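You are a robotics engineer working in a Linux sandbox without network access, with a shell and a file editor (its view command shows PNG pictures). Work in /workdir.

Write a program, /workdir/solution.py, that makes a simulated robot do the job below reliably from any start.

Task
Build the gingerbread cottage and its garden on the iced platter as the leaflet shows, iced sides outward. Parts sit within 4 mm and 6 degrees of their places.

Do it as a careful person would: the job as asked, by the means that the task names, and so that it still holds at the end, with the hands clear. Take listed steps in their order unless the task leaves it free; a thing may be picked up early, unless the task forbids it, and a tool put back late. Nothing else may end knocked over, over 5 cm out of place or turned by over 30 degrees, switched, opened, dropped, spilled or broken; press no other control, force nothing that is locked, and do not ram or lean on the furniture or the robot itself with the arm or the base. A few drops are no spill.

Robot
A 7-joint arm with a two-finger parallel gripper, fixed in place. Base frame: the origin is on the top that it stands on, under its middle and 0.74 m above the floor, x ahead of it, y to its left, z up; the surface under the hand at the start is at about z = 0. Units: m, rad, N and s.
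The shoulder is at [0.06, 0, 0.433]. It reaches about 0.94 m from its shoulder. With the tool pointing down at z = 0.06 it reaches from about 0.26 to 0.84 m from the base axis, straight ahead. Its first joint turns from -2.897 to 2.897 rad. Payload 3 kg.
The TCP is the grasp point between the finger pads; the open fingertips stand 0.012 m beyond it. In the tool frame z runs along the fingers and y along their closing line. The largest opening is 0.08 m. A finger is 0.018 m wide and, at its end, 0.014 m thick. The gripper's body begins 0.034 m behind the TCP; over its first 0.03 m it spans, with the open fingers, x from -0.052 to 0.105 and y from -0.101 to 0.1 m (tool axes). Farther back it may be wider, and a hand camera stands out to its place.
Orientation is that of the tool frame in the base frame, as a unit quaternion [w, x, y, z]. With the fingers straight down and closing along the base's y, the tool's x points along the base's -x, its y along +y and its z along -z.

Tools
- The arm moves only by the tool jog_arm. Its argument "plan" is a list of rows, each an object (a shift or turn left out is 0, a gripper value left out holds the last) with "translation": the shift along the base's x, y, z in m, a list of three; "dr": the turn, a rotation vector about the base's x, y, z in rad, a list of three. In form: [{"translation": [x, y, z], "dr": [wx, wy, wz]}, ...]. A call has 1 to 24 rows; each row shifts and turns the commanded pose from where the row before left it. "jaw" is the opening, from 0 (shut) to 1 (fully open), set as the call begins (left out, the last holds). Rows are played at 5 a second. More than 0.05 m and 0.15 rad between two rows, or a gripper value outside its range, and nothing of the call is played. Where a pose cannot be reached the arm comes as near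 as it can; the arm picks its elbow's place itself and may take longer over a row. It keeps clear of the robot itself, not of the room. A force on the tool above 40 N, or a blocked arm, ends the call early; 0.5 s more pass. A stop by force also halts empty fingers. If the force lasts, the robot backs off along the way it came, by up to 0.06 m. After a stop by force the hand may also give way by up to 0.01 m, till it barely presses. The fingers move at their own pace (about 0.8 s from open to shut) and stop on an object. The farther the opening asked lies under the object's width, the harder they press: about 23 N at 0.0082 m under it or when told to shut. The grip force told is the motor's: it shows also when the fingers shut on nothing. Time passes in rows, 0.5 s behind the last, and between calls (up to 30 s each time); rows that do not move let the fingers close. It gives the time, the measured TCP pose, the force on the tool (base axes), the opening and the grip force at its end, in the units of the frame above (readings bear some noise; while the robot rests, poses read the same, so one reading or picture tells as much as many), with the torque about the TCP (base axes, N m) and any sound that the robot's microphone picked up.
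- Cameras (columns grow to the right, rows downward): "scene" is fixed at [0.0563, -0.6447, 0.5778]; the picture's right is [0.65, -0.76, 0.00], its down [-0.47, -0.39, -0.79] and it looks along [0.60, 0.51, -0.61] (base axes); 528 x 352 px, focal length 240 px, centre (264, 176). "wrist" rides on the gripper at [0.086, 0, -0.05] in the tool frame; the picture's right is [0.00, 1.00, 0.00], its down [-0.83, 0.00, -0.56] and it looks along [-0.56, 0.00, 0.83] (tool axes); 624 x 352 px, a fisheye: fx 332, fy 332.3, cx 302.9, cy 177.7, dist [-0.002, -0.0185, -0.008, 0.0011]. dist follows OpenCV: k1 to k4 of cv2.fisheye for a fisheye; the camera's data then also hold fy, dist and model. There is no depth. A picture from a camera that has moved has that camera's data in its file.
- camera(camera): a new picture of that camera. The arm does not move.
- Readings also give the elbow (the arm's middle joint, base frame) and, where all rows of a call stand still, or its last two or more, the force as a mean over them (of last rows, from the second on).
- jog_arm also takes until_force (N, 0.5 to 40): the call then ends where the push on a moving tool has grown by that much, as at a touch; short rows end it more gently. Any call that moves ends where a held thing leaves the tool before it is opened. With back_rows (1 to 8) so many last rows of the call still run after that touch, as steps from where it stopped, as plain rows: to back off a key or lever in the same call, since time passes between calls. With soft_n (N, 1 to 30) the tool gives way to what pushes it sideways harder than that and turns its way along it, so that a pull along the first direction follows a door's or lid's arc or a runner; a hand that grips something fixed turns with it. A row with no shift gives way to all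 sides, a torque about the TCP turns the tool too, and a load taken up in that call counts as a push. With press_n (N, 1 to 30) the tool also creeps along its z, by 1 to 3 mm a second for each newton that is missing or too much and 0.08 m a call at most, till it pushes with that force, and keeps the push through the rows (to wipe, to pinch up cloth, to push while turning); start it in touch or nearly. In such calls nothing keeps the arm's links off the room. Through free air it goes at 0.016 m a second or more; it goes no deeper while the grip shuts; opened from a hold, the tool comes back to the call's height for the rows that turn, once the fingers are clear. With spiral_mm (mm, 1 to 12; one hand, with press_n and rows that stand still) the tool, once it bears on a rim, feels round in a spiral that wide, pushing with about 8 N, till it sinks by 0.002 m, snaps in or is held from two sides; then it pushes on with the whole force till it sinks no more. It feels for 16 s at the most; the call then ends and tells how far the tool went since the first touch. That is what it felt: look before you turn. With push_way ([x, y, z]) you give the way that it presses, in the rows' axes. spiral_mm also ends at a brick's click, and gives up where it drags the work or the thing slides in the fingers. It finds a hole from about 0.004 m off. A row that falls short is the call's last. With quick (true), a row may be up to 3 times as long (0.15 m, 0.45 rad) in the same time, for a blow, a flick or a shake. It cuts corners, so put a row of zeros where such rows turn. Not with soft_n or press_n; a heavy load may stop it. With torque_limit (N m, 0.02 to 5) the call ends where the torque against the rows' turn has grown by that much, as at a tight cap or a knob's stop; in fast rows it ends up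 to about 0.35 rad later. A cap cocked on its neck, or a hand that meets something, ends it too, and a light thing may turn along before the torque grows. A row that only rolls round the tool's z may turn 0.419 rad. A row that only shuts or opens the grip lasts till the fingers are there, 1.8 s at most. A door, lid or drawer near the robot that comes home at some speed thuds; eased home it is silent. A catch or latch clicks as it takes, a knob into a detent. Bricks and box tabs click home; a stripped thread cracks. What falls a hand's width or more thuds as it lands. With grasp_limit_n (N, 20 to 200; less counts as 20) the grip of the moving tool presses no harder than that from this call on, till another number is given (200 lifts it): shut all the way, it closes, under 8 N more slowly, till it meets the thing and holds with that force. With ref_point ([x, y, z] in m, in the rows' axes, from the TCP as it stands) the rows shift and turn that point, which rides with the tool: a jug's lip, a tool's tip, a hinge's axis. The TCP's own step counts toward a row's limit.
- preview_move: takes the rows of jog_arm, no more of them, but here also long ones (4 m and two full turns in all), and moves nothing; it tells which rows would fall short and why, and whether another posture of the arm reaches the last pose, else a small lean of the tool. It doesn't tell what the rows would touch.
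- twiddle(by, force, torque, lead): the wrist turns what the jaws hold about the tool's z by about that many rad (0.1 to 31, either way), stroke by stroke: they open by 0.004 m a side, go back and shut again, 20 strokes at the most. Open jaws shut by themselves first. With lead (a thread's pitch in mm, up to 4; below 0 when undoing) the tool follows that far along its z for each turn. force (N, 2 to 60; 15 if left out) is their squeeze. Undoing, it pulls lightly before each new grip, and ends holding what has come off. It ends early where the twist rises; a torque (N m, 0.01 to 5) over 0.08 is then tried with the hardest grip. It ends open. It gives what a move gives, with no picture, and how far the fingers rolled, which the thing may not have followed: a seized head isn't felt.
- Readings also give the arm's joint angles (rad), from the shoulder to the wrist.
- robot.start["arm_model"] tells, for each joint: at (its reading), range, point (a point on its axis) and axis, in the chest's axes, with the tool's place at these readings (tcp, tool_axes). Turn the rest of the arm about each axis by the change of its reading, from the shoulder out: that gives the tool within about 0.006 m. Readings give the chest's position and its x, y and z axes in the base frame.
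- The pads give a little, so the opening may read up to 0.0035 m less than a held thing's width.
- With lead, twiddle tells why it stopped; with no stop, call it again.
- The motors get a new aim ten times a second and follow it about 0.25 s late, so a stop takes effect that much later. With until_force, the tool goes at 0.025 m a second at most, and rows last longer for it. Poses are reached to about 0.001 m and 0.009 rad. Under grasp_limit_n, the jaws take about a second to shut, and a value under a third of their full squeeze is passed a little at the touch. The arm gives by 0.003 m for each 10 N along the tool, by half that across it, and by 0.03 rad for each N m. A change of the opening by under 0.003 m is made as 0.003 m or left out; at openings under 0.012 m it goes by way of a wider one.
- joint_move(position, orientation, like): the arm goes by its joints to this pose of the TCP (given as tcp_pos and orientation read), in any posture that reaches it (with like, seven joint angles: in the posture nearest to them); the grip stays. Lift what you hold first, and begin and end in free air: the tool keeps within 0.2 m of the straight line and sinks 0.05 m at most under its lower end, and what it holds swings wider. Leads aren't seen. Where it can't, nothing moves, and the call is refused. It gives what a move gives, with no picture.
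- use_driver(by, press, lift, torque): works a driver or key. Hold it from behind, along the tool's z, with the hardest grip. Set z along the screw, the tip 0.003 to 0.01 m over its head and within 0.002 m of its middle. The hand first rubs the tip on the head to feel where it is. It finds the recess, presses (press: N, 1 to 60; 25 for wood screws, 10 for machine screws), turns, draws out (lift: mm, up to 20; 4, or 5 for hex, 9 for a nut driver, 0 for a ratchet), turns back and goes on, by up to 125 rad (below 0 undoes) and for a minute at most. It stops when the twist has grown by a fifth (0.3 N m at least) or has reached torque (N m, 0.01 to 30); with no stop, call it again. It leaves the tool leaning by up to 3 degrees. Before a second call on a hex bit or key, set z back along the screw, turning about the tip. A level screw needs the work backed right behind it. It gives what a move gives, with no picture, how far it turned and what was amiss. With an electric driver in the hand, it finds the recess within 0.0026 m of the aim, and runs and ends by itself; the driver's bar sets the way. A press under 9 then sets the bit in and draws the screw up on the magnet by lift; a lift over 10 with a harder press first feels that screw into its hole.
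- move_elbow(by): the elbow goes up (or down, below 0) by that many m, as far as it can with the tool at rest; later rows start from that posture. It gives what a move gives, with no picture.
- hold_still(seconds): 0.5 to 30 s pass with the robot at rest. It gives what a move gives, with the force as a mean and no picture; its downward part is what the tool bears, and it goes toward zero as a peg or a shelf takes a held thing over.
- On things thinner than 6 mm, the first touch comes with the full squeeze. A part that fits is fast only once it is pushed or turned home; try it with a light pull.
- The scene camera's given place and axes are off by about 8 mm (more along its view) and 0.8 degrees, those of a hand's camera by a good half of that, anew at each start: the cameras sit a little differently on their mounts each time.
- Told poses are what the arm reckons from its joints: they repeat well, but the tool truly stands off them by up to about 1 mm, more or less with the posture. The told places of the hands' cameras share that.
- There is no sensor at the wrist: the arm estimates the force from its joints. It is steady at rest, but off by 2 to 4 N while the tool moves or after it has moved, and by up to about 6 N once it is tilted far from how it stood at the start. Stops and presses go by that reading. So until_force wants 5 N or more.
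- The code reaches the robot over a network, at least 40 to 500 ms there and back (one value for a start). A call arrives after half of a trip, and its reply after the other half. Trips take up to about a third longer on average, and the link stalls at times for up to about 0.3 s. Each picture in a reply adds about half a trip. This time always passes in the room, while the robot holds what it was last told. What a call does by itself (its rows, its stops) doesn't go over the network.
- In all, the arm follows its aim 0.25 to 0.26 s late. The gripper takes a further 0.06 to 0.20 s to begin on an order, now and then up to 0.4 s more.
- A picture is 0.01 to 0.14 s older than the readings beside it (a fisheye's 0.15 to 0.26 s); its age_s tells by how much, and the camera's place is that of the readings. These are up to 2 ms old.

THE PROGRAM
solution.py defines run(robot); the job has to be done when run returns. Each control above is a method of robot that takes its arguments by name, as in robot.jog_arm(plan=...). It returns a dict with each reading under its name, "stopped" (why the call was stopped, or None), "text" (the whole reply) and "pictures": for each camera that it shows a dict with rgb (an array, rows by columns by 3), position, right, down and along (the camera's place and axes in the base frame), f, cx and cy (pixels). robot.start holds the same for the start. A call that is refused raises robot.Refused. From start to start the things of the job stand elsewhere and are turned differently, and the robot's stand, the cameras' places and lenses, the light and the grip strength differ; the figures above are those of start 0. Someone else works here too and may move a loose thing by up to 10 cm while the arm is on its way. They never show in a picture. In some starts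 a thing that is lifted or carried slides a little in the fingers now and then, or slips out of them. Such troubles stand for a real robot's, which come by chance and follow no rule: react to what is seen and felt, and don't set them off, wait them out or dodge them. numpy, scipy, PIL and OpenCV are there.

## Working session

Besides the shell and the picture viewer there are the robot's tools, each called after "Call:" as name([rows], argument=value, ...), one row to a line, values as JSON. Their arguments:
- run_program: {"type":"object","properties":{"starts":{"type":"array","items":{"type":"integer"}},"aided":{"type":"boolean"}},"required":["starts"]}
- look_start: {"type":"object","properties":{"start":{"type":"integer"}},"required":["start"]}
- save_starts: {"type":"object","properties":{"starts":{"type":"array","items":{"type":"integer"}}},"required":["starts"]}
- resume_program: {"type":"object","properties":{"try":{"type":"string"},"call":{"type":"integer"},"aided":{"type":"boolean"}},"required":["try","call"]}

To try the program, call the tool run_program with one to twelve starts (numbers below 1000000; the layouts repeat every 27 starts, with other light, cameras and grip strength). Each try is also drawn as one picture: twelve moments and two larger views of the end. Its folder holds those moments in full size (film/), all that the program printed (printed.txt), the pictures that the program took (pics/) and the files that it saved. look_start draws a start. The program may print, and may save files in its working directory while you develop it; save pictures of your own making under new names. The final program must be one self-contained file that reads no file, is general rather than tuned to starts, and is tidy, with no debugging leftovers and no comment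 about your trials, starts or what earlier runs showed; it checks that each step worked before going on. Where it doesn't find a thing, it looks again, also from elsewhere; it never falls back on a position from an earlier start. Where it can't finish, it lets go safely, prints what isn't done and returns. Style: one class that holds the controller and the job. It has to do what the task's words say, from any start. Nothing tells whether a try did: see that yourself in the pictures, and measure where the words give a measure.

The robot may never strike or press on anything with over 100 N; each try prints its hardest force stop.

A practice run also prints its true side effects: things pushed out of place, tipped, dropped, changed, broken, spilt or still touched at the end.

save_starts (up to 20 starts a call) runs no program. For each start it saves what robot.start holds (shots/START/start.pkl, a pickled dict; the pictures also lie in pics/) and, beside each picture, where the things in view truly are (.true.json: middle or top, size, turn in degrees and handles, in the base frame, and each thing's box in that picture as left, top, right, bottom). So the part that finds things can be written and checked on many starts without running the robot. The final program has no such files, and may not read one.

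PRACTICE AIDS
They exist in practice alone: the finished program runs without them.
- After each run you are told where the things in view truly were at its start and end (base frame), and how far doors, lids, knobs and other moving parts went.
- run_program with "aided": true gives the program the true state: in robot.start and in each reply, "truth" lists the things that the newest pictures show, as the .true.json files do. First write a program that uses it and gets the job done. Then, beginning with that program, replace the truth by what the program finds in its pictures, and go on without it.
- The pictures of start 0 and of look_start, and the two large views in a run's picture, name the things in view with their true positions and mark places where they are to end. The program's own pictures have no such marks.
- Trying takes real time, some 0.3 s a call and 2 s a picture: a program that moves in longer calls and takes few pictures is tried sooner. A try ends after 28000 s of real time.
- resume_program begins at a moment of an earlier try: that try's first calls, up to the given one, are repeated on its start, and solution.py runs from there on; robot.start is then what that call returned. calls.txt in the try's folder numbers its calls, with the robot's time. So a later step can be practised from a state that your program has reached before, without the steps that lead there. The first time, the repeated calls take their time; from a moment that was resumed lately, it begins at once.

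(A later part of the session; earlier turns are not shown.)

```bash
cd /workdir; sed -n 278,545p src/d_class.py
```

```text
    def calibrate(self):
        """Finds how the camera sits on the hand, and the platter's exact pose, from views all round it."""
        rough = self.platter.pose
        rough = frame(*rough[:2, 3], 0, np.degrees(np.arctan2(rough[1, 0], rough[0, 0])))
        self.furniture = [self.platter, Record(shape=shape([box((-120, 200), (-390, 390), (0, BOARD_TOP), BOARD, 8)]), pose=rough),
                          Record(shape=shape([box((-600, 210), (-600, 600), (-40, 0), OTHER, 50)]), pose=rough)]
        self.leaflet = Record(shape=LEAFLET_ROOM, pose=rough)
        beads, sightings, views = BEADS[::7], [], []
        for heading, lean, distance in ((0, 15, 270), (-90, 40, 220), (90, 40, 220), (180, 15, 220), (180, 45, 230)):
            tools = [rough @ frame(10, 0, PLATTER_TOP, heading) @ frame(pitch=less - lean) @ frame(z=distance, yaw=90, roll=180)
                     @ self.camera_to_tool for less in (0, 12, 24)]
            with suppress(Stuck, StopIteration):
                self.travel(next(filter(self.reachable, tools)))
            view = self.look()
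            seen = max((sight_platter(view, guess) for guess in (rough, spot_platter(view)[1])), key=lambda seen: seen.share)
            if seen.share > 0.55:
                views.append(view)
                sightings.append(carry_points(inv(view.told) @ seen.pose, beads))
        if len(views) < 3:
            raise Stuck("the platter was not seen well enough")

        def misfit(x):
            where = carry_points(rough @ twist(x[6:]), beads)
            return np.concatenate([(carry_points(view.told @ twist(x[:6]), seen) - where).ravel() / 2.5
                                   for view, seen in zip(views, sightings)]
                                  + [x / [5, 5, 5, 0.01, 0.01, 0.01, 50, 50, 0.5, 0.002, 0.002, 1]])

        x = least_squares(misfit, np.zeros(12), x_scale=np.repeat([1, 0.005, 1, 0.005], 3)).x
        self.mount = twist(x[:6])
        for body in self.furniture:
            body.pose = rough @ twist(x[6:])
        rows = np.concatenate([np.c_[view.hand[:3, :3], np.eye(3)] for view in views] + [0.3 * np.eye(6)[3:]])
        apart = np.concatenate([(view.told - view.hand)[:3, 3] for view in views] + [np.zeros(3)])
        self.offset = np.linalg.lstsq(rows, apart, rcond=None)[0][3:]
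        self.aim = self.told = shifted(self.told, self.offset)
        for view in views:
            view.pose = view.told @ self.mount
            view.to_tool = inv(view.pose) @ shifted(view.hand, self.offset)
        self.board_colour = board_colour_in(views[0], self.platter.pose)
        return [classify(view, self.board_colour) for view in views]

    def views_round(self, x, y, turn=0):
        """Pictures of a spot (in the platter's frame) from above and from four sides."""
        target = self.on_platter(x, y, 30)
        eyes = [frame(x, y, 0, turn) @ [dx, dy, z, 1] for dx, dy, z in
                ((-150, -60, 310), (-40, 130, 300), (0, 0, 340), (50, -130, 300), (160, 50, 280))]
        return [self.look_from(self.on_platter(*eye[:3]), target) for eye in eyes]

    def best_match(self, candidates, views, upright):
        """Fits (part, pose) candidates to the views; gives the part that matches best its pose, and returns it."""
        fits = []
        for part, part.pose in candidates:
            rack = [Record(shape=KINDS[part.name].rack, pose=part.pose)] if upright and KINDS[part.name].rack else []
            fit(views, [(part, slack_of(part, upright))], self.scenery(part) + rack, (8, 6, 4, 3, 2), (0, 0))
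            sunk = -clearance([part], self.scenery(part), 0)
            fits.append((part.matched * part.share * (1 - ramp(sunk, 2, 12)), part, part.matched, part.share, part.pose))
        _, part, part.matched, part.share, part.pose = max(fits, key=lambda found: found[0])
        return part

    def recognise(self, views, upright):
        """Gives the parts that are not yet found the poses in which the views show them."""
        corner, size = (frame(-125, -395), (330, 790, 145)) if upright else (frame(-230, -500), (460, 1000, 180))
        hull = carve(views, self.scenery(), self.leaflet, self.platter.pose @ corner, size)
        for body in self.scenery()[len(self.furniture):]:
            erase(hull, body, 3)
        tried, guesses, fresh = {name: [] for name in KINDS}, {}, []
        while kinds := {part.name: part for part in self.parts if not part.found and len(tried[part.name]) < 7}:
            guesses = {name: guesses.get(name) or seek(name, hull, upright, self.rng, tried[name]) for name in kinds}
            name = max(kinds, key=lambda n: (guesses[n][0] - 0.2) * KINDS[n].shape.radius ** 0.5)
            best, pose = guesses.pop(name)
            if best < 0.25:
                break
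            poses = [pose]
            while len(poses) < (2 if upright else 6) and (
                    rival := seek(name, hull, upright, self.rng, tried[name] + poses))[0] > 0.7 * best:
                poses.append(rival[1])
            alike = [part for part in kinds.values() if KINDS[part.name].rack is KINDS[name].rack and upright] or [kinds[name]]
            last = [] if upright or kinds[name].pose is None else [kinds[name].pose]
            part = self.best_match(product(alike, poses + last), views, upright)
            part.found = part.share > 0.33 and part.matched > 60
            if part.found:
                fresh.append(part)
                erase(hull, part, 9)
                guesses = {name: (score, pose) for name, (score, pose) in guesses.items() if pose is not None
                           and norm(carry_points(pose, KINDS[name].shape.centre) - centre_of(part)) > 70}
            else:
                tried[name] += poses + [pose]
        return self.confirm(fresh, views, upright)

    def confirm(self, fresh, views, upright):
        """Adjusts the views and freshly found parts to each other; keeps those that then match, each the right way round."""
        racks = {part: Record(shape=KINDS[part.name].rack, pose=part.pose) for part in fresh if upright and KINDS[part.name].rack}
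        known = [self.platter] + [part for part in self.parts if part.found and part not in fresh]
        fit(views, [(body, FIXED) for body in known] + [(part, slack_of(part, upright)) for part in fresh],
            self.furniture[1:] + self.racks + list(racks.values()), drift=(1.0, 0.003))
        for part in fresh:
            part.found, part.views = (part.share > 0.42, []) if upright else (part.share > 0.5, list(views))
            if part.found and part in racks:
                racks[part].pose = part.pose
                self.racks.append(racks[part])
        fresh = [part for part in fresh if part.found]
        for first, second in combinations(fresh, 2):
            if {first.name, second.name} in LOOK_ALIKES:
                self.tell_apart(first, second, views)
        for part in fresh:
            if part.name == "candy stick":
                part.pose = rolled_upright(part)
            if not KINDS[part.name].two_faced and iced_side(part, views, self.scenery()) < 0:
                part.pose = part.pose @ frame(yaw=180)
            if part.home is None:
                part.home = part.pose
        return fresh

    def tell_apart(self, first, second, views):
        """Lets two parts of like outline change places if the ground shows through them so."""
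        vote = 0
        for view, sign in product(views, (1, -1)):
            shown = render(view, self.scenery() + [hand_in(view)])[2]
            first.pose, second.pose = second.pose, first.pose
            open_here = np.isin(shown, (BOARD, WALNUT, OTHER)) & (render(view, self.scenery() + [hand_in(view)])[2] == DOUGH)
            covered = np.where(shown == BOARD, view.like[BOARD][::2, ::2], view.like[DOUGH][::2, ::2]) - 0.5
            vote += sign * covered[open_here].sum()
        if vote > 0:
            first.pose, second.pose = second.pose, first.pose

    def survey(self, views):
        """Finds every part of the kit on the board."""
        self.parts = [Record(name=name, shape=sort.shape, pose=None, found=False, place=None, home=None, gripped=0, views=[], missed=[])
                      for name, sort in KINDS.items() for _ in range(sort.count)]
        for turn in (0, 90):
            views = views + self.views_round(40, 280, turn) + self.views_round(40, -280, turn)
            for upright in (True, True, False)[:3 if turn else 2]:
                self.recognise(views, upright)
                if all(part.found for part in self.parts):
                    return

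    def track_platter(self, views):
        """Follows the platter, with what stands on it, where it has been pushed."""
        views = [view for view in views if norm((view.pose - self.platter.pose)[:2, 3]) < 200]
        if len(views) < 3:
            return
        for pose in chain([self.platter.pose], (spot_platter(view)[1] for view in views)):
            seen = Record(shape=self.platter.shape, pose=pose)
            fit(views, [(seen, [8, 8, 0, 0, 0, 0.03])], self.scenery()[1:], (12, 8, 5, 3, 2), (0, 0))
            if seen.share > 0.45 or seen.expected < 400:
                break
        if seen.share > 0.45 and seen.matched > 400 and max(gap(seen.pose, self.platter.pose, bead)[0] for bead in BEADS) > 2:
            push = seen.pose @ inv(self.platter.pose)
            for body in [self.platter] + [part for part in self.parts if part.place]:
                body.pose = push @ body.pose

    def review(self, views):
        """Holds all known parts against the views, and looks closer at those that do not match."""
        self.track_platter(views)
        known = [part for part in self.parts if part.found]
        fit(views, [(body, FIXED) for body in [self.platter] + known], self.furniture[1:] + self.racks, (5, 3, 2))
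        for part in [part for part in known if part.expected > 100 and part.share < 0.3]:
            with suppress(Stuck):
                self.inspect(part)

    def spot_of(self, part):
        return carry_points(inv(self.platter.pose), centre_of(part))[:2]

    def find_again(self, part):
        """Searches for a part round where it was last, and then all over the board."""
        self.follow([shifted(self.tool, UP * max(0, 200 - self.tool[2, 3]))], 10)
        self.set_jaws(25)
        last = np.zeros(2) if part.pose is None else self.spot_of(part)
        turn = self.rng.uniform(0, 90)
        for spot in sorted([last, (40, 0), (40, 280), (40, -280), (-150, 0)], key=lambda spot: norm(last - spot)):
            views = self.views_round(*spot, turn)
            self.review(views)
            if fresh := self.recognise(views, False):
                views += self.views_round(*self.spot_of(fresh[0]), turn + 90)
                for glimpsed in fresh:
                    glimpsed.found = False
                self.recognise(views, False)
            if part.found:
                return
        raise Stuck(f"the {part.name} was not found")

    def register(self, views, part=None):
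        """Learns the arm's error hereabouts from the platter and what stands on it; with part, measures that too."""
        anchors = [self.platter] + [p for p in self.parts if p.place and p is not part]
        others = [body for body in self.scenery(part) if not any(body is anchor for anchor in anchors)]
        if self.held:
            others.append(Record(shape=self.held.shape, pose=self.told @ self.held.in_hand))
        fit(views, [(body, FIXED) for body in anchors] + ([(part, LOOSE)] if part else []), others,
            (12, 8, 5, 3, 2, 2) if part else (6, 4, 3, 2))
        self.arm_error = views[-1].pose @ inv(views[-1].told @ self.mount)

    def locate(self, part, views):
        """Fits a part's pose to new views and to those taken since it was last touched.

        One that was set at its place is only taken to have left it if another pose matches clearly better.
        """
        before = part.pose
        for other in self.parts:
            other.views = other.views + views if other is part else []
        self.register(part.views, part)
        if part.share < 0.7:
            guesses = [frame(z=7, pitch=pitch, roll=roll) @ frame(z=-7) for pitch, roll in product((-19, -10, 0, 10, 19), (-11, 0, 11))]
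            guesses += [frame(y=y) for y in (-18, -9, 9, 18)]
            self.best_match(product([part], [part.pose] + [before @ guess for guess in guesses]), part.views, False)
            self.register(part.views, part)
        stayed = Record(shape=part.shape, pose=before)
        for body in (stayed, part):
            fit(views, [(body, FIXED)], self.scenery(part), ())
        if part.place and part.matched * part.share <= 1.6 * stayed.matched * stayed.share and stayed.share > 0.22:
            part.pose = before
        elif part.share < (0.37 if part.pose[2, 2] > 0.9 else 0.5):
            part.pose, part.found, part.place, part.views = before, False, None, []
            raise Stuck(f"the {part.name} is not where it was")
        elif self.hole_of(part) is not None:
            self.true_up(part)
        if part.place and not self.sits(part, part.place):
            part.place = None

    def hole_of(self, part):
        """The middle of the floor of the hole that a lollipop stands in, or None."""
        floors = [self.on_platter(*spot, PLATTER_TOP) for spot in GUMDROPS] + [r.pose[:3, 3] for r in self.racks if r.shape is HOLDER]
        if KINDS[part.name].rack is HOLDER and part.pose[2, 2] > 0.9:
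            return next((floor for floor in floors if norm(floor - part.pose[:3, 3]) < 6), None)

    def true_up(self, part):
        """Sharpens a lollipop's pose: it balances plumb till it is touched, and then rests against its hole's rim."""
        floor, head = self.hole_of(part), carry_points(part.pose, HEAD * UP)
        off = (head - floor) * (1, 1, 0)
        plumb = not part.gripped and part.pose[2, 2] > np.cos(np.radians(4.5))
        axis = UP if plumb else unit(head - floor - RIM * UP - unit(off) * min(norm(off), PLAY))
        part.pose = twist(np.r_[0, 0, 0, np.cross(part.pose[:3, 2], axis)], head) @ part.pose
        part.pose[2, 3] = floor[2]

    def inspect(self, part):
        """Measures a part's pose from above."""
        face, foot = part.pose[:3, 0] * (1 if part.pose[2, 0] > -0.3 else -1), part.pose[:3, 1]
        eyes = [centre_of(part) + 185 * unit(UP + out * face + along * foot) for out, along in ((0.45, -0.45), (0.45, 0.45), (-0.3, 0))]
        part.views = []
        self.locate(part, [self.look_from(eye, centre_of(part)) for eye in eyes])

    def measure(self, part, hold):
        """Measures a part's pose from both sides of where the hand takes it."""
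        views = []
        for side in sorted((-55, 55), key=lambda y: gap(self.tool, part.pose @ hold.pose @ frame(y=y))[0]):
            for back, rise in ((55, 0), (55, 30), (80, 40), (60, 80), (100, 80)):
                pose = shifted(part.pose @ hold.pose @ frame(y=side, z=-back), UP * rise)
                if self.room(pose, 12) >= 12 and self.reachable(pose):
                    self.travel(pose)
                    views.append(self.look())
                    break
            else:
                views.append(self.look_from(centre_of(part) + 200 * UP + side * (part.pose @ hold.pose)[:3, 1], centre_of(part)))
        self.locate(part, views)

    # ------------------------------------------------------------ picking and placing

    def has_room(self, part, tool, opening):
        return (tool[2, 2] < -0.3 and self.room(tool, 1, opening, part) > -0.5
                and all(self.room(tool @ frame(z=-back), 2, opening, part) > 0.5 for back in (15, 30, BACK)))

    def can_hold(self, part, hold, *spots):
        """Whether the hand gets to and away from the part at these spots with that grip; each spot keeps the answers."""
        tests = (lambda tool: self.has_room(part, tool, hold.width + 9),
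                 lambda tool: self.reachable(tool) and self.reachable(tool @ frame(z=-BACK), 0.05))
        for (stage, test), spot in product(enumerate(tests), spots):
            if (hold, stage) not in spot.holds:
                spot.holds[hold, stage] = test(spot.pose @ hold.pose)
```

```bash
cd /workdir; cat src/a_head.py; cat src/b_cam.py
```

```text
"""Builds the gingerbread cottage and its garden on the iced platter.

Lengths are in mm, poses are 4 x 4 matrices in the base frame.  Every part is a union of
convex solids; the same model serves to find it in the hand camera's pictures, to keep the
hand clear of it and to check where it sits.  A part's frame has its origin in the middle of
its foot, x out of its iced face, y along its foot and z up.  The platter's frame has its
origin on the table under its middle, x toward the garden front and y along its long side.
"""
from collections import Counter
from contextlib import suppress
from functools import lru_cache
from itertools import chain, combinations, islice, product

import cv2
import numpy as np
from scipy import ndimage
from scipy.optimize import least_squares
from scipy.spatial import ConvexHull
from scipy.spatial.transform import Rotation

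inv = np.linalg.inv
norm = np.linalg.norm
FACE, UP = np.array([1.0, 0.0, 0.0]), np.array([0.0, 0.0, 1.0])


class Record:
    """A bundle of named values."""

    def __init__(self, **values):
        self.__dict__.update(values)


def frame(x=0, y=0, z=0, yaw=0, pitch=0, roll=0):
    pose = np.eye(4)
    pose[:3, :3] = Rotation.from_euler("ZYX", [yaw, pitch, roll], degrees=True).as_matrix()
    pose[:3, 3] = x, y, z
    return pose


def carry_points(pose, points):
    return np.asarray(points) @ pose[:3, :3].T + pose[:3, 3]


def shifted(pose, shift):
    return frame(*shift) @ pose


def twist(step, about=(0, 0, 0)):
    """The motion by step (a shift and a rotation vector) about a point."""
    pose = np.eye(4)
    pose[:3, :3] = cv2.Rodrigues(np.array(step[3:], float))[0]
    pose[:3, 3] = step[:3] + np.asarray(about) - pose[:3, :3] @ about
    return pose


def turn_between(start, end):
    return Rotation.from_matrix(end[:3, :3] @ start[:3, :3].T).as_rotvec()


def motion(start, end):
    return np.r_[(end - start)[:3, 3], turn_between(start, end)]


def gap(first, second, at=(0, 0, 0)):
    """Distance (mm, at a point of the body) and angle (degrees) between two poses."""
    return (norm(carry_points(first, at) - carry_points(second, at)),
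            np.degrees(norm(turn_between(first, second))))


def unit(vectors):
    return vectors / np.maximum(norm(vectors, axis=-1, keepdims=True), 1e-9)


# ---------------------------------------------------------------- shapes

DOUGH, ICING, GREEN, YELLOW, PINK, WOOD, WALNUT, BOARD, OTHER, PALE = range(10)


def solid(corners, colour, step=2.5):
    """A convex solid: its planes, and points along its edges with the two faces that meet there."""
    hull = ConvexHull(corners)
    edges = []
    for i, neighbours in enumerate(hull.neighbors):
        for k, j in enumerate(neighbours):
            first, second = hull.equations[i, :3], hull.equations[j, :3]
            if i < j and first @ second < 0.9999:
                a, b = hull.points[np.delete(hull.simplices[i], k)]
                count = int(np.ceil(norm(b - a) / step))
                edges += [(a + (b - a) * (n + 0.5) / count, unit(b - a), first, second) for n in range(count)]
    centre = (hull.min_bound + hull.max_bound) / 2
    return Record(planes=np.unique(hull.equations.round(5), axis=0), edges=np.array(edges), colour=colour,
                  corners=hull.points[hull.vertices], low=hull.min_bound, high=hull.max_bound,
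                  centre=centre, radius=norm(hull.points - centre, axis=1).max())


def box(xs, ys, zs, colour, step=4):
    return solid(list(product(xs, ys, zs)), colour, step)


def slab(outline, colour=DOUGH, half=4.0, bevel=0.8):
    """A convex piece of a plate with bevelled edges, from its outline in (y, z)."""
    outline = np.array(outline, float)
    outline = outline[ConvexHull(outline).vertices]
    along = unit(np.roll(outline, -1, 0) - outline)
    after = along[:, ::-1] * [-1, 1]
    before = np.roll(after, 1, 0)
    inset = outline + bevel * (before + after) / (1 + (before * after).sum(1, keepdims=True))
    return solid([(side * x, y, z) for side in (-1, 1) for x, ring in ((half - bevel, outline), (half, inset))
                  for y, z in ring], colour)


def turned(profile, colour, at=(0, 0, 0), sides=16):
    """A solid of revolution about z, from (radius, z) pairs."""
    angles = np.arange(sides) * 2 * np.pi / sides
    return solid([(r * np.cos(a) + at[0], r * np.sin(a) + at[1], z + at[2]) for r, z in profile for a in angles], colour)


def mirrored(*outlines):
    return [slab([(side * y, z) for y, z in outline]) for outline in outlines for side in (-1, 1)]


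def rectangle(y0, y1, z0, z1):
    return [(y0, z0), (y1, z0), (y1, z1), (y0, z1)]


def depth_inside(solids, points):
    """How deep points lie in a union of solids (below zero: about how far outside)."""
    return np.max([-(points @ s.planes[:, :3].T + s.planes[:, 3]).max(-1) for s in solids], axis=0)


def shape(solids):
    """A union of solids; an edge that several of them share counts once."""
    bare = [s.edges[depth_inside(solids[:k], s.edges[:, 0]) < -0.05] if k else s.edges for k, s in enumerate(solids)]
    colours = np.concatenate([np.full(len(edges), s.colour) for s, edges in zip(solids, bare)])
    corners = np.concatenate([s.corners for s in solids])
    low, high = corners.min(0), corners.max(0)
    cloud = np.concatenate([corners] + [s.edges[:, 0] for s in solids])
    cloud = cloud[np.unique(np.round(cloud / 2), axis=0, return_index=True)[1]]
    return Record(solids=solids, edges=np.concatenate(bare), colours=colours, corners=corners, cloud=cloud, low=low, high=high,
                  centre=(low + high) / 2, radius=norm(high - low) / 2)


def clearance(movers, obstacles, enough):
    """The least distance between two lists of bodies, up to enough."""
    for mover, obstacle in product(movers, obstacles):
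        apart = norm(centre_of(mover) - centre_of(obstacle)) - mover.shape.radius - obstacle.shape.radius
        for one, other in ((mover, obstacle), (obstacle, mover)) if apart < enough else ():
            points = carry_points(inv(other.pose) @ one.pose, one.shape.cloud)
            points = points[((points > other.shape.low - enough) & (points < other.shape.high + enough)).all(1)]
            if len(points):
                low, high = points.min(0) - max(enough, 0), points.max(0) + max(enough, 0)
                near = [s for s in other.shape.solids if (s.high > low).all() and (s.low < high).all()]
                enough = min(enough, -depth_inside(near, points).max()) if near else enough
    return enough


def centre_of(body):
    return carry_points(body.pose, body.shape.centre)


def gable(door):
    middle = [slab([(-35.3, 45), (35.3, 45), (35.3, 82.7), (0, 118), (-35.3, 82.7)])]
    sides = mirrored([(44.7, 0), (62, 0), (62, 56), (44.7, 73.3)], [(60, 51), (70.3, 61.3), (65, 66.6), (54.7, 56.3)])
    if door:
        return shape(middle + sides + mirrored(rectangle(13, 62, 0, 32), rectangle(13, 35.3, 0, 60),
                                               [(13, 34), (20, 34), (20, 50), (2, 50), (2, 45)]))
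    return shape(middle + sides + [slab(rectangle(-62, 62, 0, 32)), slab(rectangle(-35.3, 35.3, 0, 60))])


def wall():
    return shape([slab(rectangle(-58, 58, 34, 66)), slab(rectangle(-33.3, 33.3, 0, 66))] + mirrored(rectangle(42.7, 58, 0, 66)))


def tree(forked):
    crown = [(28 * np.cos(a), 60 + 28 * np.sin(a)) for a in np.radians(np.linspace(-80.3, 80.3, 13))]
    sides = mirrored(crown[:-1] + [(7, 87), (4.7, 85)], rectangle(4.7, 12, 0, 45), [(4.7, 0), (22, 0), (22, 10), (12, 20), (4.7, 20)])
    bridge = rectangle(-12, 12, 0, 43) if forked else [(-12, 45), (12, 45), (12, 84), (4.7, 87.6), (-4.7, 87.6), (-12, 84)]
    return shape(sides + [slab(bridge)])


def fence():
    pickets = [slab([(y - 7.5, 0), (y + 7.5, 0), (y + 7.5, 29.5), (y, 38.5), (y - 7.5, 29.5)]) for y in (-22.5, -7.5, 7.5, 22.5)]
    return shape(pickets + [slab(rectangle(-30, 30, 0, 29.5))])


HEAD = 55.0  # from a lollipop's tip to the middle of its head
RIM, PLAY = 12.0, 0.7  # how high its hole holds it, and how much wider that is than its stick


def lollipop(colour):
    head = [(13 * np.sin(a), HEAD + 13 * np.cos(a)) for a in np.radians(np.arange(0, 360, 45))]
    return shape([slab(head, colour, half=3.3), turned([(1.3, 0), (2.5, 3), (2.5, 45)], ICING)])


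def candy_stick():
    angles = np.radians(np.arange(0, 360, 15))
    return shape([solid([(6 * np.sin(a), y, 6 + 6 * np.cos(a)) for y in (-60, 60) for a in angles], ICING)])


def rails(half):
    return shape([solid([(side * x, y, z) for y in (-half, half) for x, z in ((4.7, 0), (4.7, 10), (12.7, 10), (12.7, 0))],
                        WOOD) for side in (-1, 1)])


SOCKETS = [(-63, -45, 66.2), (13, -45, 66.2), (-40, 100, 26.1), (73, -95, 34.2), (73, 5, 34.2)]
GUMDROPS = [(60, 75), (40, 118)]
BOARD_TOP, PLATTER_TOP = 12.0, 24.0
BEADS = np.array([(x + dx, y + end * (half - dy), 26.8) for x, y, half in SOCKETS for end in (-1, 1)
                  for dx, dy in [(side * 8.1, 6.5 + 4.3 * k) for side in (-1, 1) for k in range(3)]
                  + [(5.1 * k, 0) for k in (-1, 0, 1)]])


@lru_cache(maxsize=None)
def platter():
    bead = [(3.65 * np.cos(a), 5.6 * np.sin(a)) for a in np.radians([-30, 0, 25, 50, 75])]
    return shape([box((-95, 95), (-140, 140), (BOARD_TOP, PLATTER_TOP), WALNUT)]
                 + [turned(bead, ICING, at, 10) for at in BEADS]
                 + [turned([(11, 24), (11, 38)], GREEN, (x, y, 0), 24) for x, y in GUMDROPS])


FINGERTIP = 12.0  # how far the fingers reach beyond the TCP


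@lru_cache(maxsize=None)
def fingers(opening):
    return shape([solid([(x * wide, side * (opening / 2 + y), z) for x in (-1, 1)
                         for wide, thick, z in ((9, 14, FINGERTIP), (11, 24, -34)) for y in (0, thick)], OTHER)
                  for side in (-1, 1)])


PALM = shape([box(xs, (-half, half), zs, OTHER, 8) for xs, half, zs in (
    ((-26, 26), 101, (-64, -34)), ((-33, 33), 101, (-110, -64)), ((-52, 105), 13, (-64, -34)),
    ((60, 105), 35, (-90, -34)), ((-55, 70), 50, (-270, -64)))])
ARM_LINK = shape([turned([(40, -55), (70, -20), (70, 20), (40, 55)], OTHER, sides=6)])
LEAFLET_ROOM = shape([solid([(x, y, z) for y in (-300, 350) for x, z in ((-150, 0), (-284, 268), (-420, 268), (-420, 0))],
                            OTHER, 15)])


# ---------------------------------------------------------------- pictures

def make_view(picture, mount):
    """A hand camera picture with its lens and its pose, corrected by the camera's mounting error."""
    u, _, v = np.linalg.svd(np.array([picture["right"], picture["down"], picture["along"]]).T)
    told = frame(*np.array(picture["position"]) * 1000)
    told[:3, :3] = u @ v
    return Record(told=told, pose=told @ mount, rgb=np.asarray(picture["rgb"]),
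                  focal=np.array([picture["f"], picture.get("fy", picture["f"])]),
                  middle=np.array([picture["cx"], picture["cy"]]), lens=np.r_[np.array(picture["dist"])[::-1], 1])


def project(view, points):
    local = (points - view.pose[:3, 3]) @ view.pose[:3, :3]
    radius = np.maximum(np.hypot(local[..., 0], local[..., 1]), 1e-9)
    angle = np.minimum(np.arctan2(radius, local[..., 2]), 1.45)
    return local[..., :2] * (angle * np.polyval(view.lens, angle * angle) / radius)[..., None] * view.focal + view.middle


def rays_of(view, pixels):
    flat = (pixels - view.middle) / view.focal
    angle = bent = norm(flat, axis=-1)
    for _ in range(6):
        angle = bent / np.polyval(view.lens, np.minimum(angle, 1.45) ** 2)
    return np.concatenate([unit(flat) * np.sin(angle)[..., None], np.cos(angle)[..., None]], -1) @ view.pose[:3, :3].T


def in_picture(view, pixels, border=3):
    return ((pixels > border) & (pixels < np.array(view.rgb.shape[1::-1]) - 1 - border)).all(-1)


def read(image, pixels):
    return ndimage.map_coordinates(image, [pixels[..., 1], pixels[..., 0]], float, order=1, mode="nearest")


def cast(eye, rays, bodies):
    """Distance to, body index of and colour of what each ray meets first."""
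    depth, owner, colour = np.full(len(rays), np.inf), np.full(len(rays), -1), np.full(len(rays), OTHER)

    def passing(origin, directions, ball):
        toward = ball.centre - origin
        return np.flatnonzero(directions @ toward > np.sqrt(toward @ toward - ball.radius ** 2)
                              if norm(toward) > ball.radius else np.ones(len(directions), bool))

    for index, body in enumerate(bodies):
        origin, local = carry_points(inv(body.pose), eye), rays @ body.pose[:3, :3]
        near = passing(origin, local, body.shape)
        local = local[near]
        for piece in body.shape.solids if len(near) else []:
            some = passing(origin, local, piece)
            if len(some):
                rate = local[some] @ piece.planes[:, :3].T
                reach = -(piece.planes[:, :3] @ origin + piece.planes[:, 3]) / np.where(rate == 0, 1e-12, rate)
                enter, leave = np.where(rate < 0, reach, 0).max(1), np.where(rate >= 0, reach, np.inf).min(1)
                hit = (enter < leave) & (enter < depth[near[some]])
                which = near[some[hit]]
                depth[which], owner[which], colour[which] = enter[hit], index, piece.colour
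    return depth, owner, colour


def render(view, bodies, step=2):
    """What the model expects at every step-th pixel."""
    rows, columns = view.rgb.shape[:2]
    pixels = np.stack(np.meshgrid(np.arange(0, columns, step), np.arange(0, rows, step)), -1)
    layers = cast(view.pose[:3, 3], rays_of(view, pixels.reshape(-1, 2)), bodies)
    return [layer.reshape(pixels.shape[:2]) for layer in layers]


def ramp(value, low, high):
    return np.clip((value - low) / (high - low), 0, 1)


def classify(view, board_colour):
    """Adds to a view how much each pixel looks like each colour of the kit, judged against the board.

    BOARD and PALE tell dough and icing from the board by hue alone, which also holds in the shade;
    WALNUT tells dough from the dark platter by brightness too, which also holds where it gleams.
    """
    view.tone = (cv2.GaussianBlur(np.float32(view.rgb), (0, 0), 0.7) + 2) / np.float32(board_colour + 2)
    red, blue = (np.log(view.tone[..., k] / view.tone[..., 1]) for k in (0, 2))
    green = ramp(-red, 0.02, 0.2) * ramp(-blue, 0.1, 0.35)
    foliage = np.minimum(cv2.dilate(green, np.ones((7, 7))), ramp(-blue, 0.15, 0.35))
    view.like = {BOARD: np.maximum(ramp(red, 0.08, 0.33), foliage), PALE: ramp(red + blue, 0.05, 0.22), GREEN: green,
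                 DOUGH: np.maximum(ramp(red, 0.46, 0.58) * ramp(-blue, 0.18, 0.38), foliage),
                 ICING: ramp(-red, -0.45, -0.3) * ramp(np.log(view.tone[..., 2]), -0.5, 0.7),
                 YELLOW: ramp(-blue, 0.5, 0.85) * ramp(-red, -0.56, -0.46) * ramp(red, 0.1, 0.25),
                 PINK: ramp(red, 0.45, 0.65) * ramp(blue, 0.12, 0.3)}
    view.like[WALNUT] = view.like[DOUGH] / 2 + 1.4 * ramp(np.log(view.tone[..., 0]), -1.6, 0.6)
    return view


def outline_of(view, body, bodies):
    """The body's silhouette points that stand out against what lies behind them."""
    eye = view.pose[:3, 3]
    edges = body.shape.edges @ body.pose[:3, :3].T
    sight = edges[:, 0] + body.pose[:3, 3] - eye
    keep = ((edges[:, 2] * sight).sum(1) * (edges[:, 3] * sight).sum(1) < 0) & (body.shape.colours < WOOD)
    edges, sight, colours = edges[keep], sight[keep], body.shape.colours[keep]
    normal = np.cross(edges[:, 1], unit(sight))
    keep = (norm(normal, axis=1) > 0.25) & in_picture(view, project(view, eye + sight))
    edges, sight, colours, normal = edges[keep], sight[keep], colours[keep], unit(normal[keep])
    normal *= np.sign((normal * (edges[:, 2] + edges[:, 3])).sum(1))[:, None]
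    distance = norm(sight, axis=1)
    aside = normal * distance[:, None] / view.focal[0]
    depth, _, colour = cast(eye, unit(np.r_[sight - 0.3 * aside, sight + 2 * aside]), bodies)
    depth, behind = depth.reshape(2, -1), colour.reshape(2, -1)[1]
    keep = (depth[0] > distance - 10) & (depth[1] > distance - 0.5) & (behind != colours)
    colours = np.select([(colours == DOUGH) & np.isin(behind, (BOARD, WALNUT)), (colours == ICING) & (behind == BOARD)], [behind, PALE], colours)
    return eye + sight[keep], normal[keep], edges[keep, 1], colours[keep]


def match_outline(view, body, bodies, reach):
    """Looks for the silhouette in the picture, up to reach pixels across it."""
    points, normal, tangent, colours = outline_of(view, body, bodies)
    pixels = project(view, points)
    across = unit(project(view, points + 0.1 * tangent) - pixels)[:, ::-1] * [1, -1]
    scale = ((project(view, points + 0.1 * normal) - pixels) * across).sum(1) / 0.1
    across, scale = across * np.sign(scale)[:, None], abs(scale)
    steps = np.arange(-reach - 2, reach + 2.01, 0.5)
    lines = pixels[:, None] + steps[:, None] * across[:, None]
    like = np.zeros(lines.shape[:2])
    for colour in np.unique(colours):
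        like[colours == colour] = read(view.like[colour], lines[colours == colour])
    tone = np.stack([read(view.tone[..., k], lines) for k in range(3)], -1)
    drop = np.clip(like[:, :-6] - like[:, 6:], 0, 1)
    sharp = norm(tone[:, 2:-4] - tone[:, 4:-2], axis=-1) * np.minimum(drop, 0.4)
    steps = steps[3:-3]
    best = np.clip((drop * np.sqrt(sharp) * np.exp(-0.5 * (steps / reach) ** 2)).argmax(1), 2, len(steps) - 3)
    rows = np.arange(len(best))
    best = np.clip(best - 2 + sharp[rows[:, None], best[:, None] + np.arange(-2, 3)].argmax(1), 1, len(steps) - 2)
    a, b, c = (sharp[rows, best + k] for k in (-1, 0, 1))
    offset = steps[best] + np.clip(0.25 * (a - c) / np.minimum(a - 2 * b + c, -1e-9), -0.5, 0.5)
    found = (drop[rows, best] > 0.25) & (b >= a) & (b >= c)
    return Record(points=points[found], normal=normal[found], scale=scale[found], offset=offset[found],
                  expected=len(points), all=pixels)


def hand_in(view):
    return Record(shape=view.fingers, pose=view.pose @ view.to_tool)


def fit(views, free, scenery, reaches=(6, 4, 3, 2), drift=(1.0, 0.002)):
    """Moves the free bodies till their silhouettes lie on the pictures' edges.

    free lists (body, slack): the body may give by about slack (mm and rad along its own axes).
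    Each view may give by drift, as the arm's told pose is a little off.  Notes in each body how
    many of its silhouette points should show, and how many and what share of them then lie on an edge.
    """
    first_view = 6 * len(free)
    slack = np.concatenate([give for _, give in free] + [np.repeat(drift, 3)] * len(views))
    total = np.zeros(len(slack))
    for reach in reaches:
        rows, offsets = [], []
        for k, view in enumerate(views):
            bodies = scenery + [body for body, _ in free] + [hand_in(view)]
            for i, (body, _) in enumerate(free):
                seen = match_outline(view, body, bodies, reach)
                pull = seen.normal * seen.scale[:, None]

                def moving(axes, about):
                    return np.c_[pull @ axes, np.cross(seen.points - about, pull) @ axes]

                row = np.zeros((len(pull), len(slack)))
                row[:, 6 * i:6 * i + 6] = moving(body.pose[:3, :3], centre_of(body))
                row[:, first_view + 6 * k:first_view + 6 * k + 6] = -moving(view.pose[:3, :3], view.pose[:3, 3])
                rows.append(row)
                offsets.append(seen.offset)
        rows, offsets = np.concatenate(rows) * slack, np.concatenate(offsets)
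        step = np.zeros(len(slack))
        for spread in np.geomspace(reach, max(0.6, reach / 5), 8):
            weighted = rows.T / (1 + ((offsets - rows @ step) / spread) ** 2) ** 2 / 2
            step = np.linalg.solve(weighted @ rows + np.eye(len(slack)), weighted @ offsets - total)
        total += step
        step = (step * slack).reshape(-1, 6)
        for (body, _), move in zip(free, step):
            body.pose = body.pose @ twist(move, body.shape.centre)
        for view, move in zip(views, step[len(free):]):
            view.pose = view.pose @ twist(move)
    for body, _ in free:
        seen = [match_outline(view, body, scenery + [b for b, _ in free] + [hand_in(view)], 3) for view in views]
        body.matched, body.expected = sum((abs(s.offset) < np.maximum(1.2, 0.6 * s.scale)).sum() for s in seen), sum(s.expected for s in seen)
        body.share = body.matched / max(1, body.expected)
```

```bash
cd /workdir; cat src/c_kit.py; cat src/x0.py src/x17.py src/e_dev.py src/e_run.py; cat dev/t85.py
```

```text
# ---------------------------------------------------------------- the kit and the leaflet's steps

def grip(at, along, closing, width, cost=0.0):
    """A way to hold a part: the tool's pose in the part's frame, the width between the pads, and how poor a way it is."""
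    pose = frame(*at)
    pose[:3, :3] = np.array([np.cross(closing, along), closing, along]).T
    return Record(pose=pose, width=width, by_faces=abs(closing[0]) > 0.9, cost=cost)


def in_plane(degrees):
    """The direction in a part's plane that leans so far from straight down."""
    return np.array([0, np.sin(np.radians(degrees)), -np.cos(np.radians(degrees))])


def kind(body_shape, spots, count=1, thick=8, span=72, colour=DOUGH, two_faced=True, rack=None, rolls=(0,)):
    """A kind of part.  spots are the (y, z, lean of the fingers) at which its faces are best taken;
    span is the widest grip across its rim; rolls are the turns in its own plane at which it stands in a rack."""
    grips = [grip((0, mirror * y, z), in_plane(mirror * lean), (side, 0, 0), thick)
             for y, z, lean in spots for mirror in ((1, -1) if y or lean else (1,)) for side in (1, -1)]
    return Record(shape=body_shape, grips=grips, count=count, thick=thick, span=span, colour=colour,
                  two_faced=two_faced, rack=rack, rolls=rolls)


GABLE_SPOTS = [(0, 92, 0), (0, 98, 20), (-10, 90, 40), (-25, 70, 65)]
TREE_SPOTS = [(-16, 64, 0), (-16, 72, 0), (-16, 72, 15), (-16, 72, 30), (-16, 68, 50)]
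LOLLIPOP_SPOTS = [(0, 57, lean) for lean in (0, 15, 25, 35, 50)]
LONG_RACK, SHORT_RACK = rails(56), rails(26)
HOLDER = shape([turned([(10, 0), (10, 16)], WOOD)])
KINDS = {
    "door gable": kind(gable(True), GABLE_SPOTS, two_faced=False, rack=LONG_RACK, rolls=(0, 97.7, -97.7, 141.7, -141.7)),
    "heart gable": kind(gable(False), GABLE_SPOTS, two_faced=False, rack=LONG_RACK, rolls=(0, 97.7, -97.7, 141.7, -141.7)),
    "wall": kind(wall(), [(0, 45, 0), (0, 58.5, 0), (0, 60, 0), (0, 60, 20), (-50, 55, 45), (-50, 50, 65)],
                 2, two_faced=False, rack=LONG_RACK, rolls=(0, 90, -90, 180)),
    "roof": kind(shape([slab(rectangle(-60, 60, 0, 81))]),
                 [(0, 58, 0), (0, 66, 0), (0, 73, 0), (0, 73, 20), (-59, 55, 42), (-59, 55, 55), (-59, 45, 70)],
                 2, two_faced=False, rack=LONG_RACK, rolls=(0, 90, -90, 180)),
    "candy stick": kind(candy_stick(), [(0, 13.5, 0), (0, 14.5, 15), (0, 15.5, 30)], thick=12, span=0, colour=ICING),
    "forked tree": kind(tree(True), TREE_SPOTS, rack=SHORT_RACK, rolls=(0, 95.7, -95.7)),
    "arched tree": kind(tree(False), TREE_SPOTS, rack=SHORT_RACK, rolls=(0, 95.7, -95.7)),
    "fence": kind(fence(), [(0, 25, 0), (-8, 30, 15), (-22, 33, 28), (-20, 29, 40), (-20, 27, 50), (-20, 27, 60)],
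                  2, rack=SHORT_RACK, rolls=(0, 90, -90, 180)),
    "yellow lollipop": kind(lollipop(YELLOW), LOLLIPOP_SPOTS, thick=6.6, span=30, colour=YELLOW, rack=HOLDER),
    "pink lollipop": kind(lollipop(PINK), LOLLIPOP_SPOTS, thick=6.6, span=30, colour=PINK, rack=HOLDER),
}
LOOK_ALIKES = [{"door gable", "heart gable"}, {"forked tree", "arched tree"}]


def face_grips(sort, toward, outline):
    """Grips on a part's two faces, with the fingers pointing that way in its plane."""
    across = np.cross(FACE, toward)
    ahead, aside = outline @ toward, outline @ across
    pad = np.array([a * toward + b * across for a, b in product((2, 6, 10), (-5, 0, 5))])
    for offset, bite in product(sort.shape.centre @ across + np.arange(-55, 56, 11), (20, 9, -1.5, -4)):
        line = ahead[abs(aside - offset) < 5]
        at = (line.min(initial=999) + bite) * toward + offset * across
        if (depth_inside(sort.shape.solids, at + pad) > 0).mean() > 0.6:
            cost = 1 + norm(at - sort.shape.centre) / 80 + (20 - bite) / 30
            yield from (grip(at, toward, side * FACE, sort.thick, cost) for side in (1, -1))


def rim_grips(sort, toward, outline):
    """Grips across a part's rim where the pads meet it squarely, with the fingers leaning that way from over a face."""
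    across = np.cross(FACE, toward)
    ahead, aside = outline @ toward, outline @ across
    offsets = np.arange(ahead.min() + 5, ahead.max() - 5)

    def span(offset, half):
        return np.ptp(aside[abs(ahead - offset) < half])

    runs, count = ndimage.label([20 < span(offset, 9.7) < min(sort.span, span(offset, 2) + 1) for offset in offsets])
    for run in (offsets[runs == k + 1] for k in range(count)):
        for offset in run[len(run) // 2 % 5::5]:
            strip = aside[abs(ahead - offset) < 9.7]
            at = offset * toward + (strip.min() + strip.max()) / 2 * across
            flat = min(span(offset - 5, 2), span(offset + 5, 2)) / np.ptp(strip)
            cost = 3 + norm(at - sort.shape.centre) / 40 + 4 * (1 - flat)
            for lean, out, depth in product(np.radians((0, 20, 35, 45, 55)), (FACE, -FACE), (3.2, 1.6)):
                along, forward = toward * np.sin(lean) - out * np.cos(lean), toward * np.cos(lean) + out * np.sin(lean)
                tip = at - depth * out + 9 * forward * (lean > 0)
                yield from (grip(tip - FINGERTIP * along, along, side * across, np.ptp(strip), cost + (depth < 2)) for side in (1, -1))


@lru_cache(maxsize=None)
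def grips_of(name):
    """Every way to hold a kind of part, the best ones first."""
    sort = KINDS[name]
    outline = np.concatenate([sort.shape.corners] + [s.edges[:, 0] for s in sort.shape.solids])
    grips = [hold for make, lean in product((face_grips, rim_grips), range(0, 360, 15)) for hold in make(sort, in_plane(lean), outline)
             if depth_inside(PALM.solids, carry_points(inv(hold.pose), sort.shape.cloud[::5])).max() < -3]
    return sort.grips + sorted(grips, key=lambda hold: hold.cost)


def rolled_upright(stick):
    """The pose of a round stick, rolled about its length till its z points up."""
    pose, across = np.eye(4), unit(np.cross(stick.pose[:3, 1], UP))
    pose[:3] = np.array([across, stick.pose[:3, 1], np.cross(across, stick.pose[:3, 1]), centre_of(stick)]).T
    return pose @ frame(*-stick.shape.centre)


def place(name, pose, depth, way=UP, above=(0, 0, 0)):
    """Where a part belongs.  It comes in against way, is guided for the last depth mm,
    and first lands by above (in its own axes) off its place."""
    return Record(name=name, pose=pose, depth=depth, way=np.array(way), above=np.array(above), holds={})


def roof_place(side):
    pose = frame(-25, -45 + side * 60.8, 86.8, yaw=90 * side, pitch=-45)
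    return place("roof", pose, 10, pose[:3, 0], (0, 0, 3))


LEAFLET = [
    place("door gable", frame(13, -45, PLATTER_TOP), 9),
    place("heart gable", frame(-63, -45, PLATTER_TOP, yaw=180), 9),
    place("wall", frame(-25, -5, PLATTER_TOP, yaw=90), 83),
    place("wall", frame(-25, -85, PLATTER_TOP, yaw=-90), 83),
    roof_place(-1),
    roof_place(1),
    place("candy stick", frame(-25, -45, 144, yaw=90), 8),
    place("forked tree", frame(-40, 100, PLATTER_TOP), 9),
    place("arched tree", frame(-40, 100, PLATTER_TOP, yaw=90), 88),
    place("fence", frame(73, 5, PLATTER_TOP), 9),
    place("fence", frame(73, -95, PLATTER_TOP), 9),
    place("yellow lollipop", frame(*GUMDROPS[0], PLATTER_TOP), 14),
    place("pink lollipop", frame(*GUMDROPS[1], PLATTER_TOP), 14),
]

RACK=[('door gable',-5,-285),('heart gable',-85,-285),('wall',0,250),('wall',80,250),('roof',80,-285),('roof',160,-285),('candy stick',165,0),('forked tree',-85,210),('arched tree',-85,315),('fence',160,210),('fence',160,315),('yellow lollipop',0,360),('pink lollipop',80,360)]
def nominal(b):
    W=b.platter.pose
    b.parts=[Record(name=m,shape=KINDS[m].shape,pose=W@frame(x,y,21 if 'stick' in m else 12),found=True,place=None,gripped=0,views=[],missed=[]) for m,x,y in RACK]
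    for p in b.parts: p.home=p.pose
    b.racks=[Record(shape=KINDS[p.name].rack,pose=p.pose.copy(),name=p.name) for p in b.parts if KINDS[p.name].rack]
def tr(P,name):
    t=P.last['truth']; t=t if isinstance(t,list) else t['things']; c=[x for x in t if all(w in x['name'] for w in name.split())]
    return c[0] if c else {'tilt':-1}
def built(b,n):
    nominal(b); W=b.platter.pose
    for p,tg in zip(b.parts[:n],LEAFLET): p.pose=W@tg.pose; p.place=tg
def preset(b,mount,plat,colour,offset):
    b.mount=twist(np.r_[mount[:3],np.radians(mount[3:])]); W=twist(np.r_[plat[:3],np.radians(plat[3:])])
    b.platter=Record(shape=platter(),pose=W); b.board_colour=np.array(colour,float); b.offset=np.array(offset,float)
    b.furniture=[b.platter,Record(shape=shape([box((-120,200),(-390,390),(0,BOARD_TOP),BOARD,8)]),pose=W),Record(shape=shape([box((-600,210),(-600,600),(-40,0),OTHER,50)]),pose=W)]
    b.leaflet=Record(shape=LEAFLET_ROOM,pose=W); b.aim=b.told=shifted(b.told,b.offset)

def run(robot):
    np.set_printoptions(suppress=True, linewidth=200); P = Proxy(robot); b = Dev(P)
    b.find_platter(); b.calibrate(); nominal(b); rng=np.random.default_rng(int(abs(b.mount[0,3])*1e4)); t0=time.time()
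    fails=0; k=11; W=b.platter.pose; part=b.parts[k]; G=W@LEAFLET[11].pose
    def T(): return tr(P,part.name)['tilt']
    def Cn(): return carry_points(inv(G),np.array(tr(P,part.name)['centre'])*1000).round(0)
    def Y():
        t=tr(P,part.name); return round((t['yaw']-np.degrees(np.arctan2(W[1,0],W[0,0]))+45)%90-45)
    b.move(part,b.goals(part,LEAFLET[11])); o0=P.last['opening']
    goal=b.nearest_goal(part,LEAFLET[11])
    R=next(R for R in (G@h.pose for h in KINDS[part.name].grips[:2]) if b.reachable(R,.2))
    hold=Record(pose=inv(goal.pose)@R)
    def at(xyz,turn=0):
        M=frame(yaw=turn)@R; M[:3,3]=carry_points(G,xyz)+FINGERTIP*UP; return M
    def head(): return carry_points(inv(G)@part.pose,HEAD*UP)
    def myyaw():
        M=inv(G)@part.pose; return (np.degrees(np.arctan2(M[1,0]-M[0,1],M[0,0]+M[1,1]) if M[0,0]>0 else np.arctan2(-M[1,0]+M[0,1],-M[0,0]-M[1,1]))+90)%180-90
    def err(end): return (carry_points(inv(G),b.tool[:3,3])-end-FINGERTIP*UP).round(1)
    def stroke(to,press,lift,turn=0,steps=0):
        M=inv(G)@part.pose; top=carry_points(M,part.shape.corners)[:,2].max()
        start=np.r_[carry_points(M,68*UP)[:2],top]; r=[]
        b.set_jaws(0); b.travel(at(start+12*UP,turn))
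        end=np.r_[to,68-press]
        b.follow([at(start+2*UP,turn),at(start-press*UP,turn),at((start-press*UP+end)/2+.25*(68-top)*UP,turn/2),at(end)],2); r.append((T(),Cn(),err(end)))
        if steps:
            b.follow([at(end+1.2*UP)],1); r.append((T(),Cn(),err(end)))
            b.aim=b.told
        b.follow([shifted(b.aim,(press+3)*UP)],lift); r.append((T(),err(end)))
        return r
    b.measure(part,hold); part.views=[]
    while time.time()-t0<800 and fails<3 and P.n<800:
        try:
            h=head()[:2]; y0=Y(); ym=myyaw()
            if abs(y0)>35 or T()>25: break
            if T()<7:
                a=np.radians(rng.choice([0,90,180,270])+rng.normal(0,25)); stroke(12*np.array([np.cos(a),np.sin(a)]),1.5,2); H=None
            else:
                H=float(rng.choice([.1,.18,.26])); press=2.5; lift=float(rng.choice([.5,1.5])); steps=int(rng.integers(2))
                res=stroke(-h*H,press,lift,ym*.8,steps)
            b.measure(part,hold); part.views=[]
            if H is not None: P.log('TRIAL',H,lift,steps,*res,'| from',h.round(1),y0,round(ym),'to',head()[:2].round(1),Y(),'OK' if T()<6 else '')
        except (Stuck,Dropped) as e:
            P.log('TROUBLE',repr(e)); fails+=1
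            if b.held or not part.found: break


import pickle, time, traceback
CAP = 1500
class Proxy:
    def __init__(s, r):
        s.r = r; s.start = r.start; s.Refused = r.Refused; s.n = 0; s.t = 0; s.t0 = time.time(); s.truth = {}; s.last = r.start
        if 'wrist' not in s.start['pictures']: s.start = dict(s.start, pictures=r.camera(camera='wrist')['pictures'])
        s.f = open('log.txt', 'w'); s.calls = open('calls.pkl', 'wb'); s.b = None; pickle.dump(('start', {}, s.start), s.calls)
    def log(s, *a):
        print(f'[{s.n} {s.t:.0f}]', *a, file=s.f, flush=True)
    def __getattr__(s, name):
        def call(**k):
            s.n += 1
            if s.n > CAP or time.time() - s.t0 > 4500: raise SystemExit('cap')
            try: r = getattr(s.r, name)(**k)
            except s.r.Refused as e:
                s.log('REFUSED', name, str(e)[:200]); pickle.dump((name, k, str(e)), s.calls); raise
            pickle.dump((name, k, r), s.calls); s.calls.flush(); s.t = r.get('t', s.t); s.last = r
            if r['stopped'] or 'heard' in r['text']: s.log('STOP', name, (r['stopped'] or '')[:130], r.get('wrist_force'), [l for l in r['text'].split('\n') if 'heard' in l])
            return r
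        return call
def six(M): return np.round(np.r_[M[:3, 3], np.degrees(Rotation.from_matrix(M[:3, :3]).as_rotvec())], 1)
class Dev(CottageBuilder):
    def rel(s, M): return six(inv(s.platter.pose) @ M)
    def true(s, part):
        tr = s.robot.last.get('truth')
        if not tr: return ''
        tr = tr if isinstance(tr, list) else tr['things']
        c = [t for t in tr if all(w in t['name'] for w in part.name.split())]
        if not c: return ''
        t = min(c, key=lambda t: norm(np.array(t['centre']) * 1000 - centre_of(part)))
        return f"true {np.round(carry_points(inv(s.platter.pose), np.array(t['centre']) * 1000))} y{t['yaw']} t{t['tilt']}"
    def calibrate(s):
        r = super().calibrate(); s.robot.log('cal', len(r), six(s.mount), six(s.platter.pose), s.board_colour.round(), s.offset.round(1)); return r
    def recognise(s, views, upright):
        t = time.time(); r = super().recognise(views, upright)
        for p in r: s.robot.log(' found', p.name, s.rel(p.pose), p.matched, round(p.share, 2), s.true(p))
        s.robot.log('recognise', len(views), upright, round(time.time() - t, 1)); return r
    def plan(s, part, goals):
        t = time.time()
        try: h, g = super().plan(part, goals)
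        except Stuck as e: s.robot.log('NOPLAN', part.name, round(time.time() - t, 1)); raise
        s.robot.log('plan', part.name, 'grip', np.round(h.pose[:3, 3]), np.round(h.pose[:3, 2], 2), h.pose[:3, 1], 'goal', s.rel(g.pose), round(time.time() - t, 1)); return h, g
    def locate(s, part, views):
        P = part.pose
        try: super().locate(part, views)
        finally: s.robot.log(' meas', part.name, s.rel(part.pose), 'd', six(inv(P) @ part.pose), part.matched, round(part.share, 2), 'arm', np.round((s.tool - s.told)[:3, 3], 1), s.true(part))
    def swing_to(s, goal, joints):
        if s.held: s.robot.log(' SWING with part')
        return super().swing_to(goal, joints)
    def pick(s, part, hold):
        super().pick(part, hold)
        if s.robot.last['gripper_force'] > 23 or not hold.by_faces: s.robot.log(' GRIPF', s.robot.last['gripper_force'], s.opening, s.true(part))
    def put_back(s, part):
        s.robot.log('PUTBACK', part.name); super().put_back(part)
    def find_again(s, part):
        s.robot.log('LOST', part.name); super().find_again(part)
    def settle(s, p, goal):
        s.robot.log(' release', s.rel(s.tool @ p.in_hand), 'arm', np.round((s.tool - s.told)[:3, 3], 1), s.platter.matched, round(s.platter.share, 2), s.true(p))
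        super().settle(p, goal)
    def track_platter(s, views):
        P = s.platter.pose; super().track_platter(views)
        if P is not s.platter.pose: s.robot.log('PLATTER MOVED', six(inv(P) @ s.platter.pose))
    def review(s, views):
        was = [bool(p.place) for p in s.parts]; super().review(views)
        s.robot.log('REVIEW', ' '.join(f"{p.name[:4]}:{getattr(p, 'share', 0):.2f}/{getattr(p, 'expected', 0)}" + ('' if p.found else '!LOST') + ('!OFF' if w and not p.place else '') for p, w in zip(s.parts, was)))
        s.robot.hold_still(seconds=0.5)
    def advance(s, target):
        try: super().advance(target)
        except (Stuck, Dropped) as e: s.robot.log('TROUBLE', repr(e)); raise
def run(robot):
    np.set_printoptions(suppress=True, linewidth=200); t = time.time(); P = Proxy(robot); b = Dev(P)
    try: b.build()
    except BaseException: P.log(traceback.format_exc()); print('EXC')
    P.log('end', round(time.time() - t))


def run(robot):
    CottageBuilder(robot).build()
from rp import *
import sys
out=[]
for run,half in (('047_start308',3.3),('047_start319',2.9),('048_start308',3.3),('048_start319',2.9),('053_start311',2.7)):
    C=load(run); b=rebuild(C); nominal(b,0); part=b.parts[11]; W=b.platter.pose; G=W@LEAFLET[11].pose
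    cams=[i for i in b.cams if i>44]; 
    while cams:
        if len(cams)<2: break
        if cams[1]-cams[0]>4: cams.pop(0); continue
        pair=[cams.pop(0),cams.pop(0)]
        r=next(C[i][2] for i in range(pair[1],0,-1) if not isinstance(C[i][2],str) and 'truth' in C[i][2] and any('yellow' in t['name'] for t in things(C[i][2]['truth'])))
        t=[t for t in things(r['truth']) if 'yellow' in t['name']][0]
        views=[b.at(i) for i in pair]
        part.found=False; b.register(views); part.found=True
        out.append((run,pair,G,t,[dict(pose=v.pose,like=v.like[YELLOW].astype(np.float16),**{k:getattr(v,k) for k in v.__dict__ if k not in('like','tone','pose','fingers')}) for v in views]))
pickle.dump(out,open('/workdir/dev/lolli.pkl','wb')); print(len(out), out[0][4][0].keys())
```

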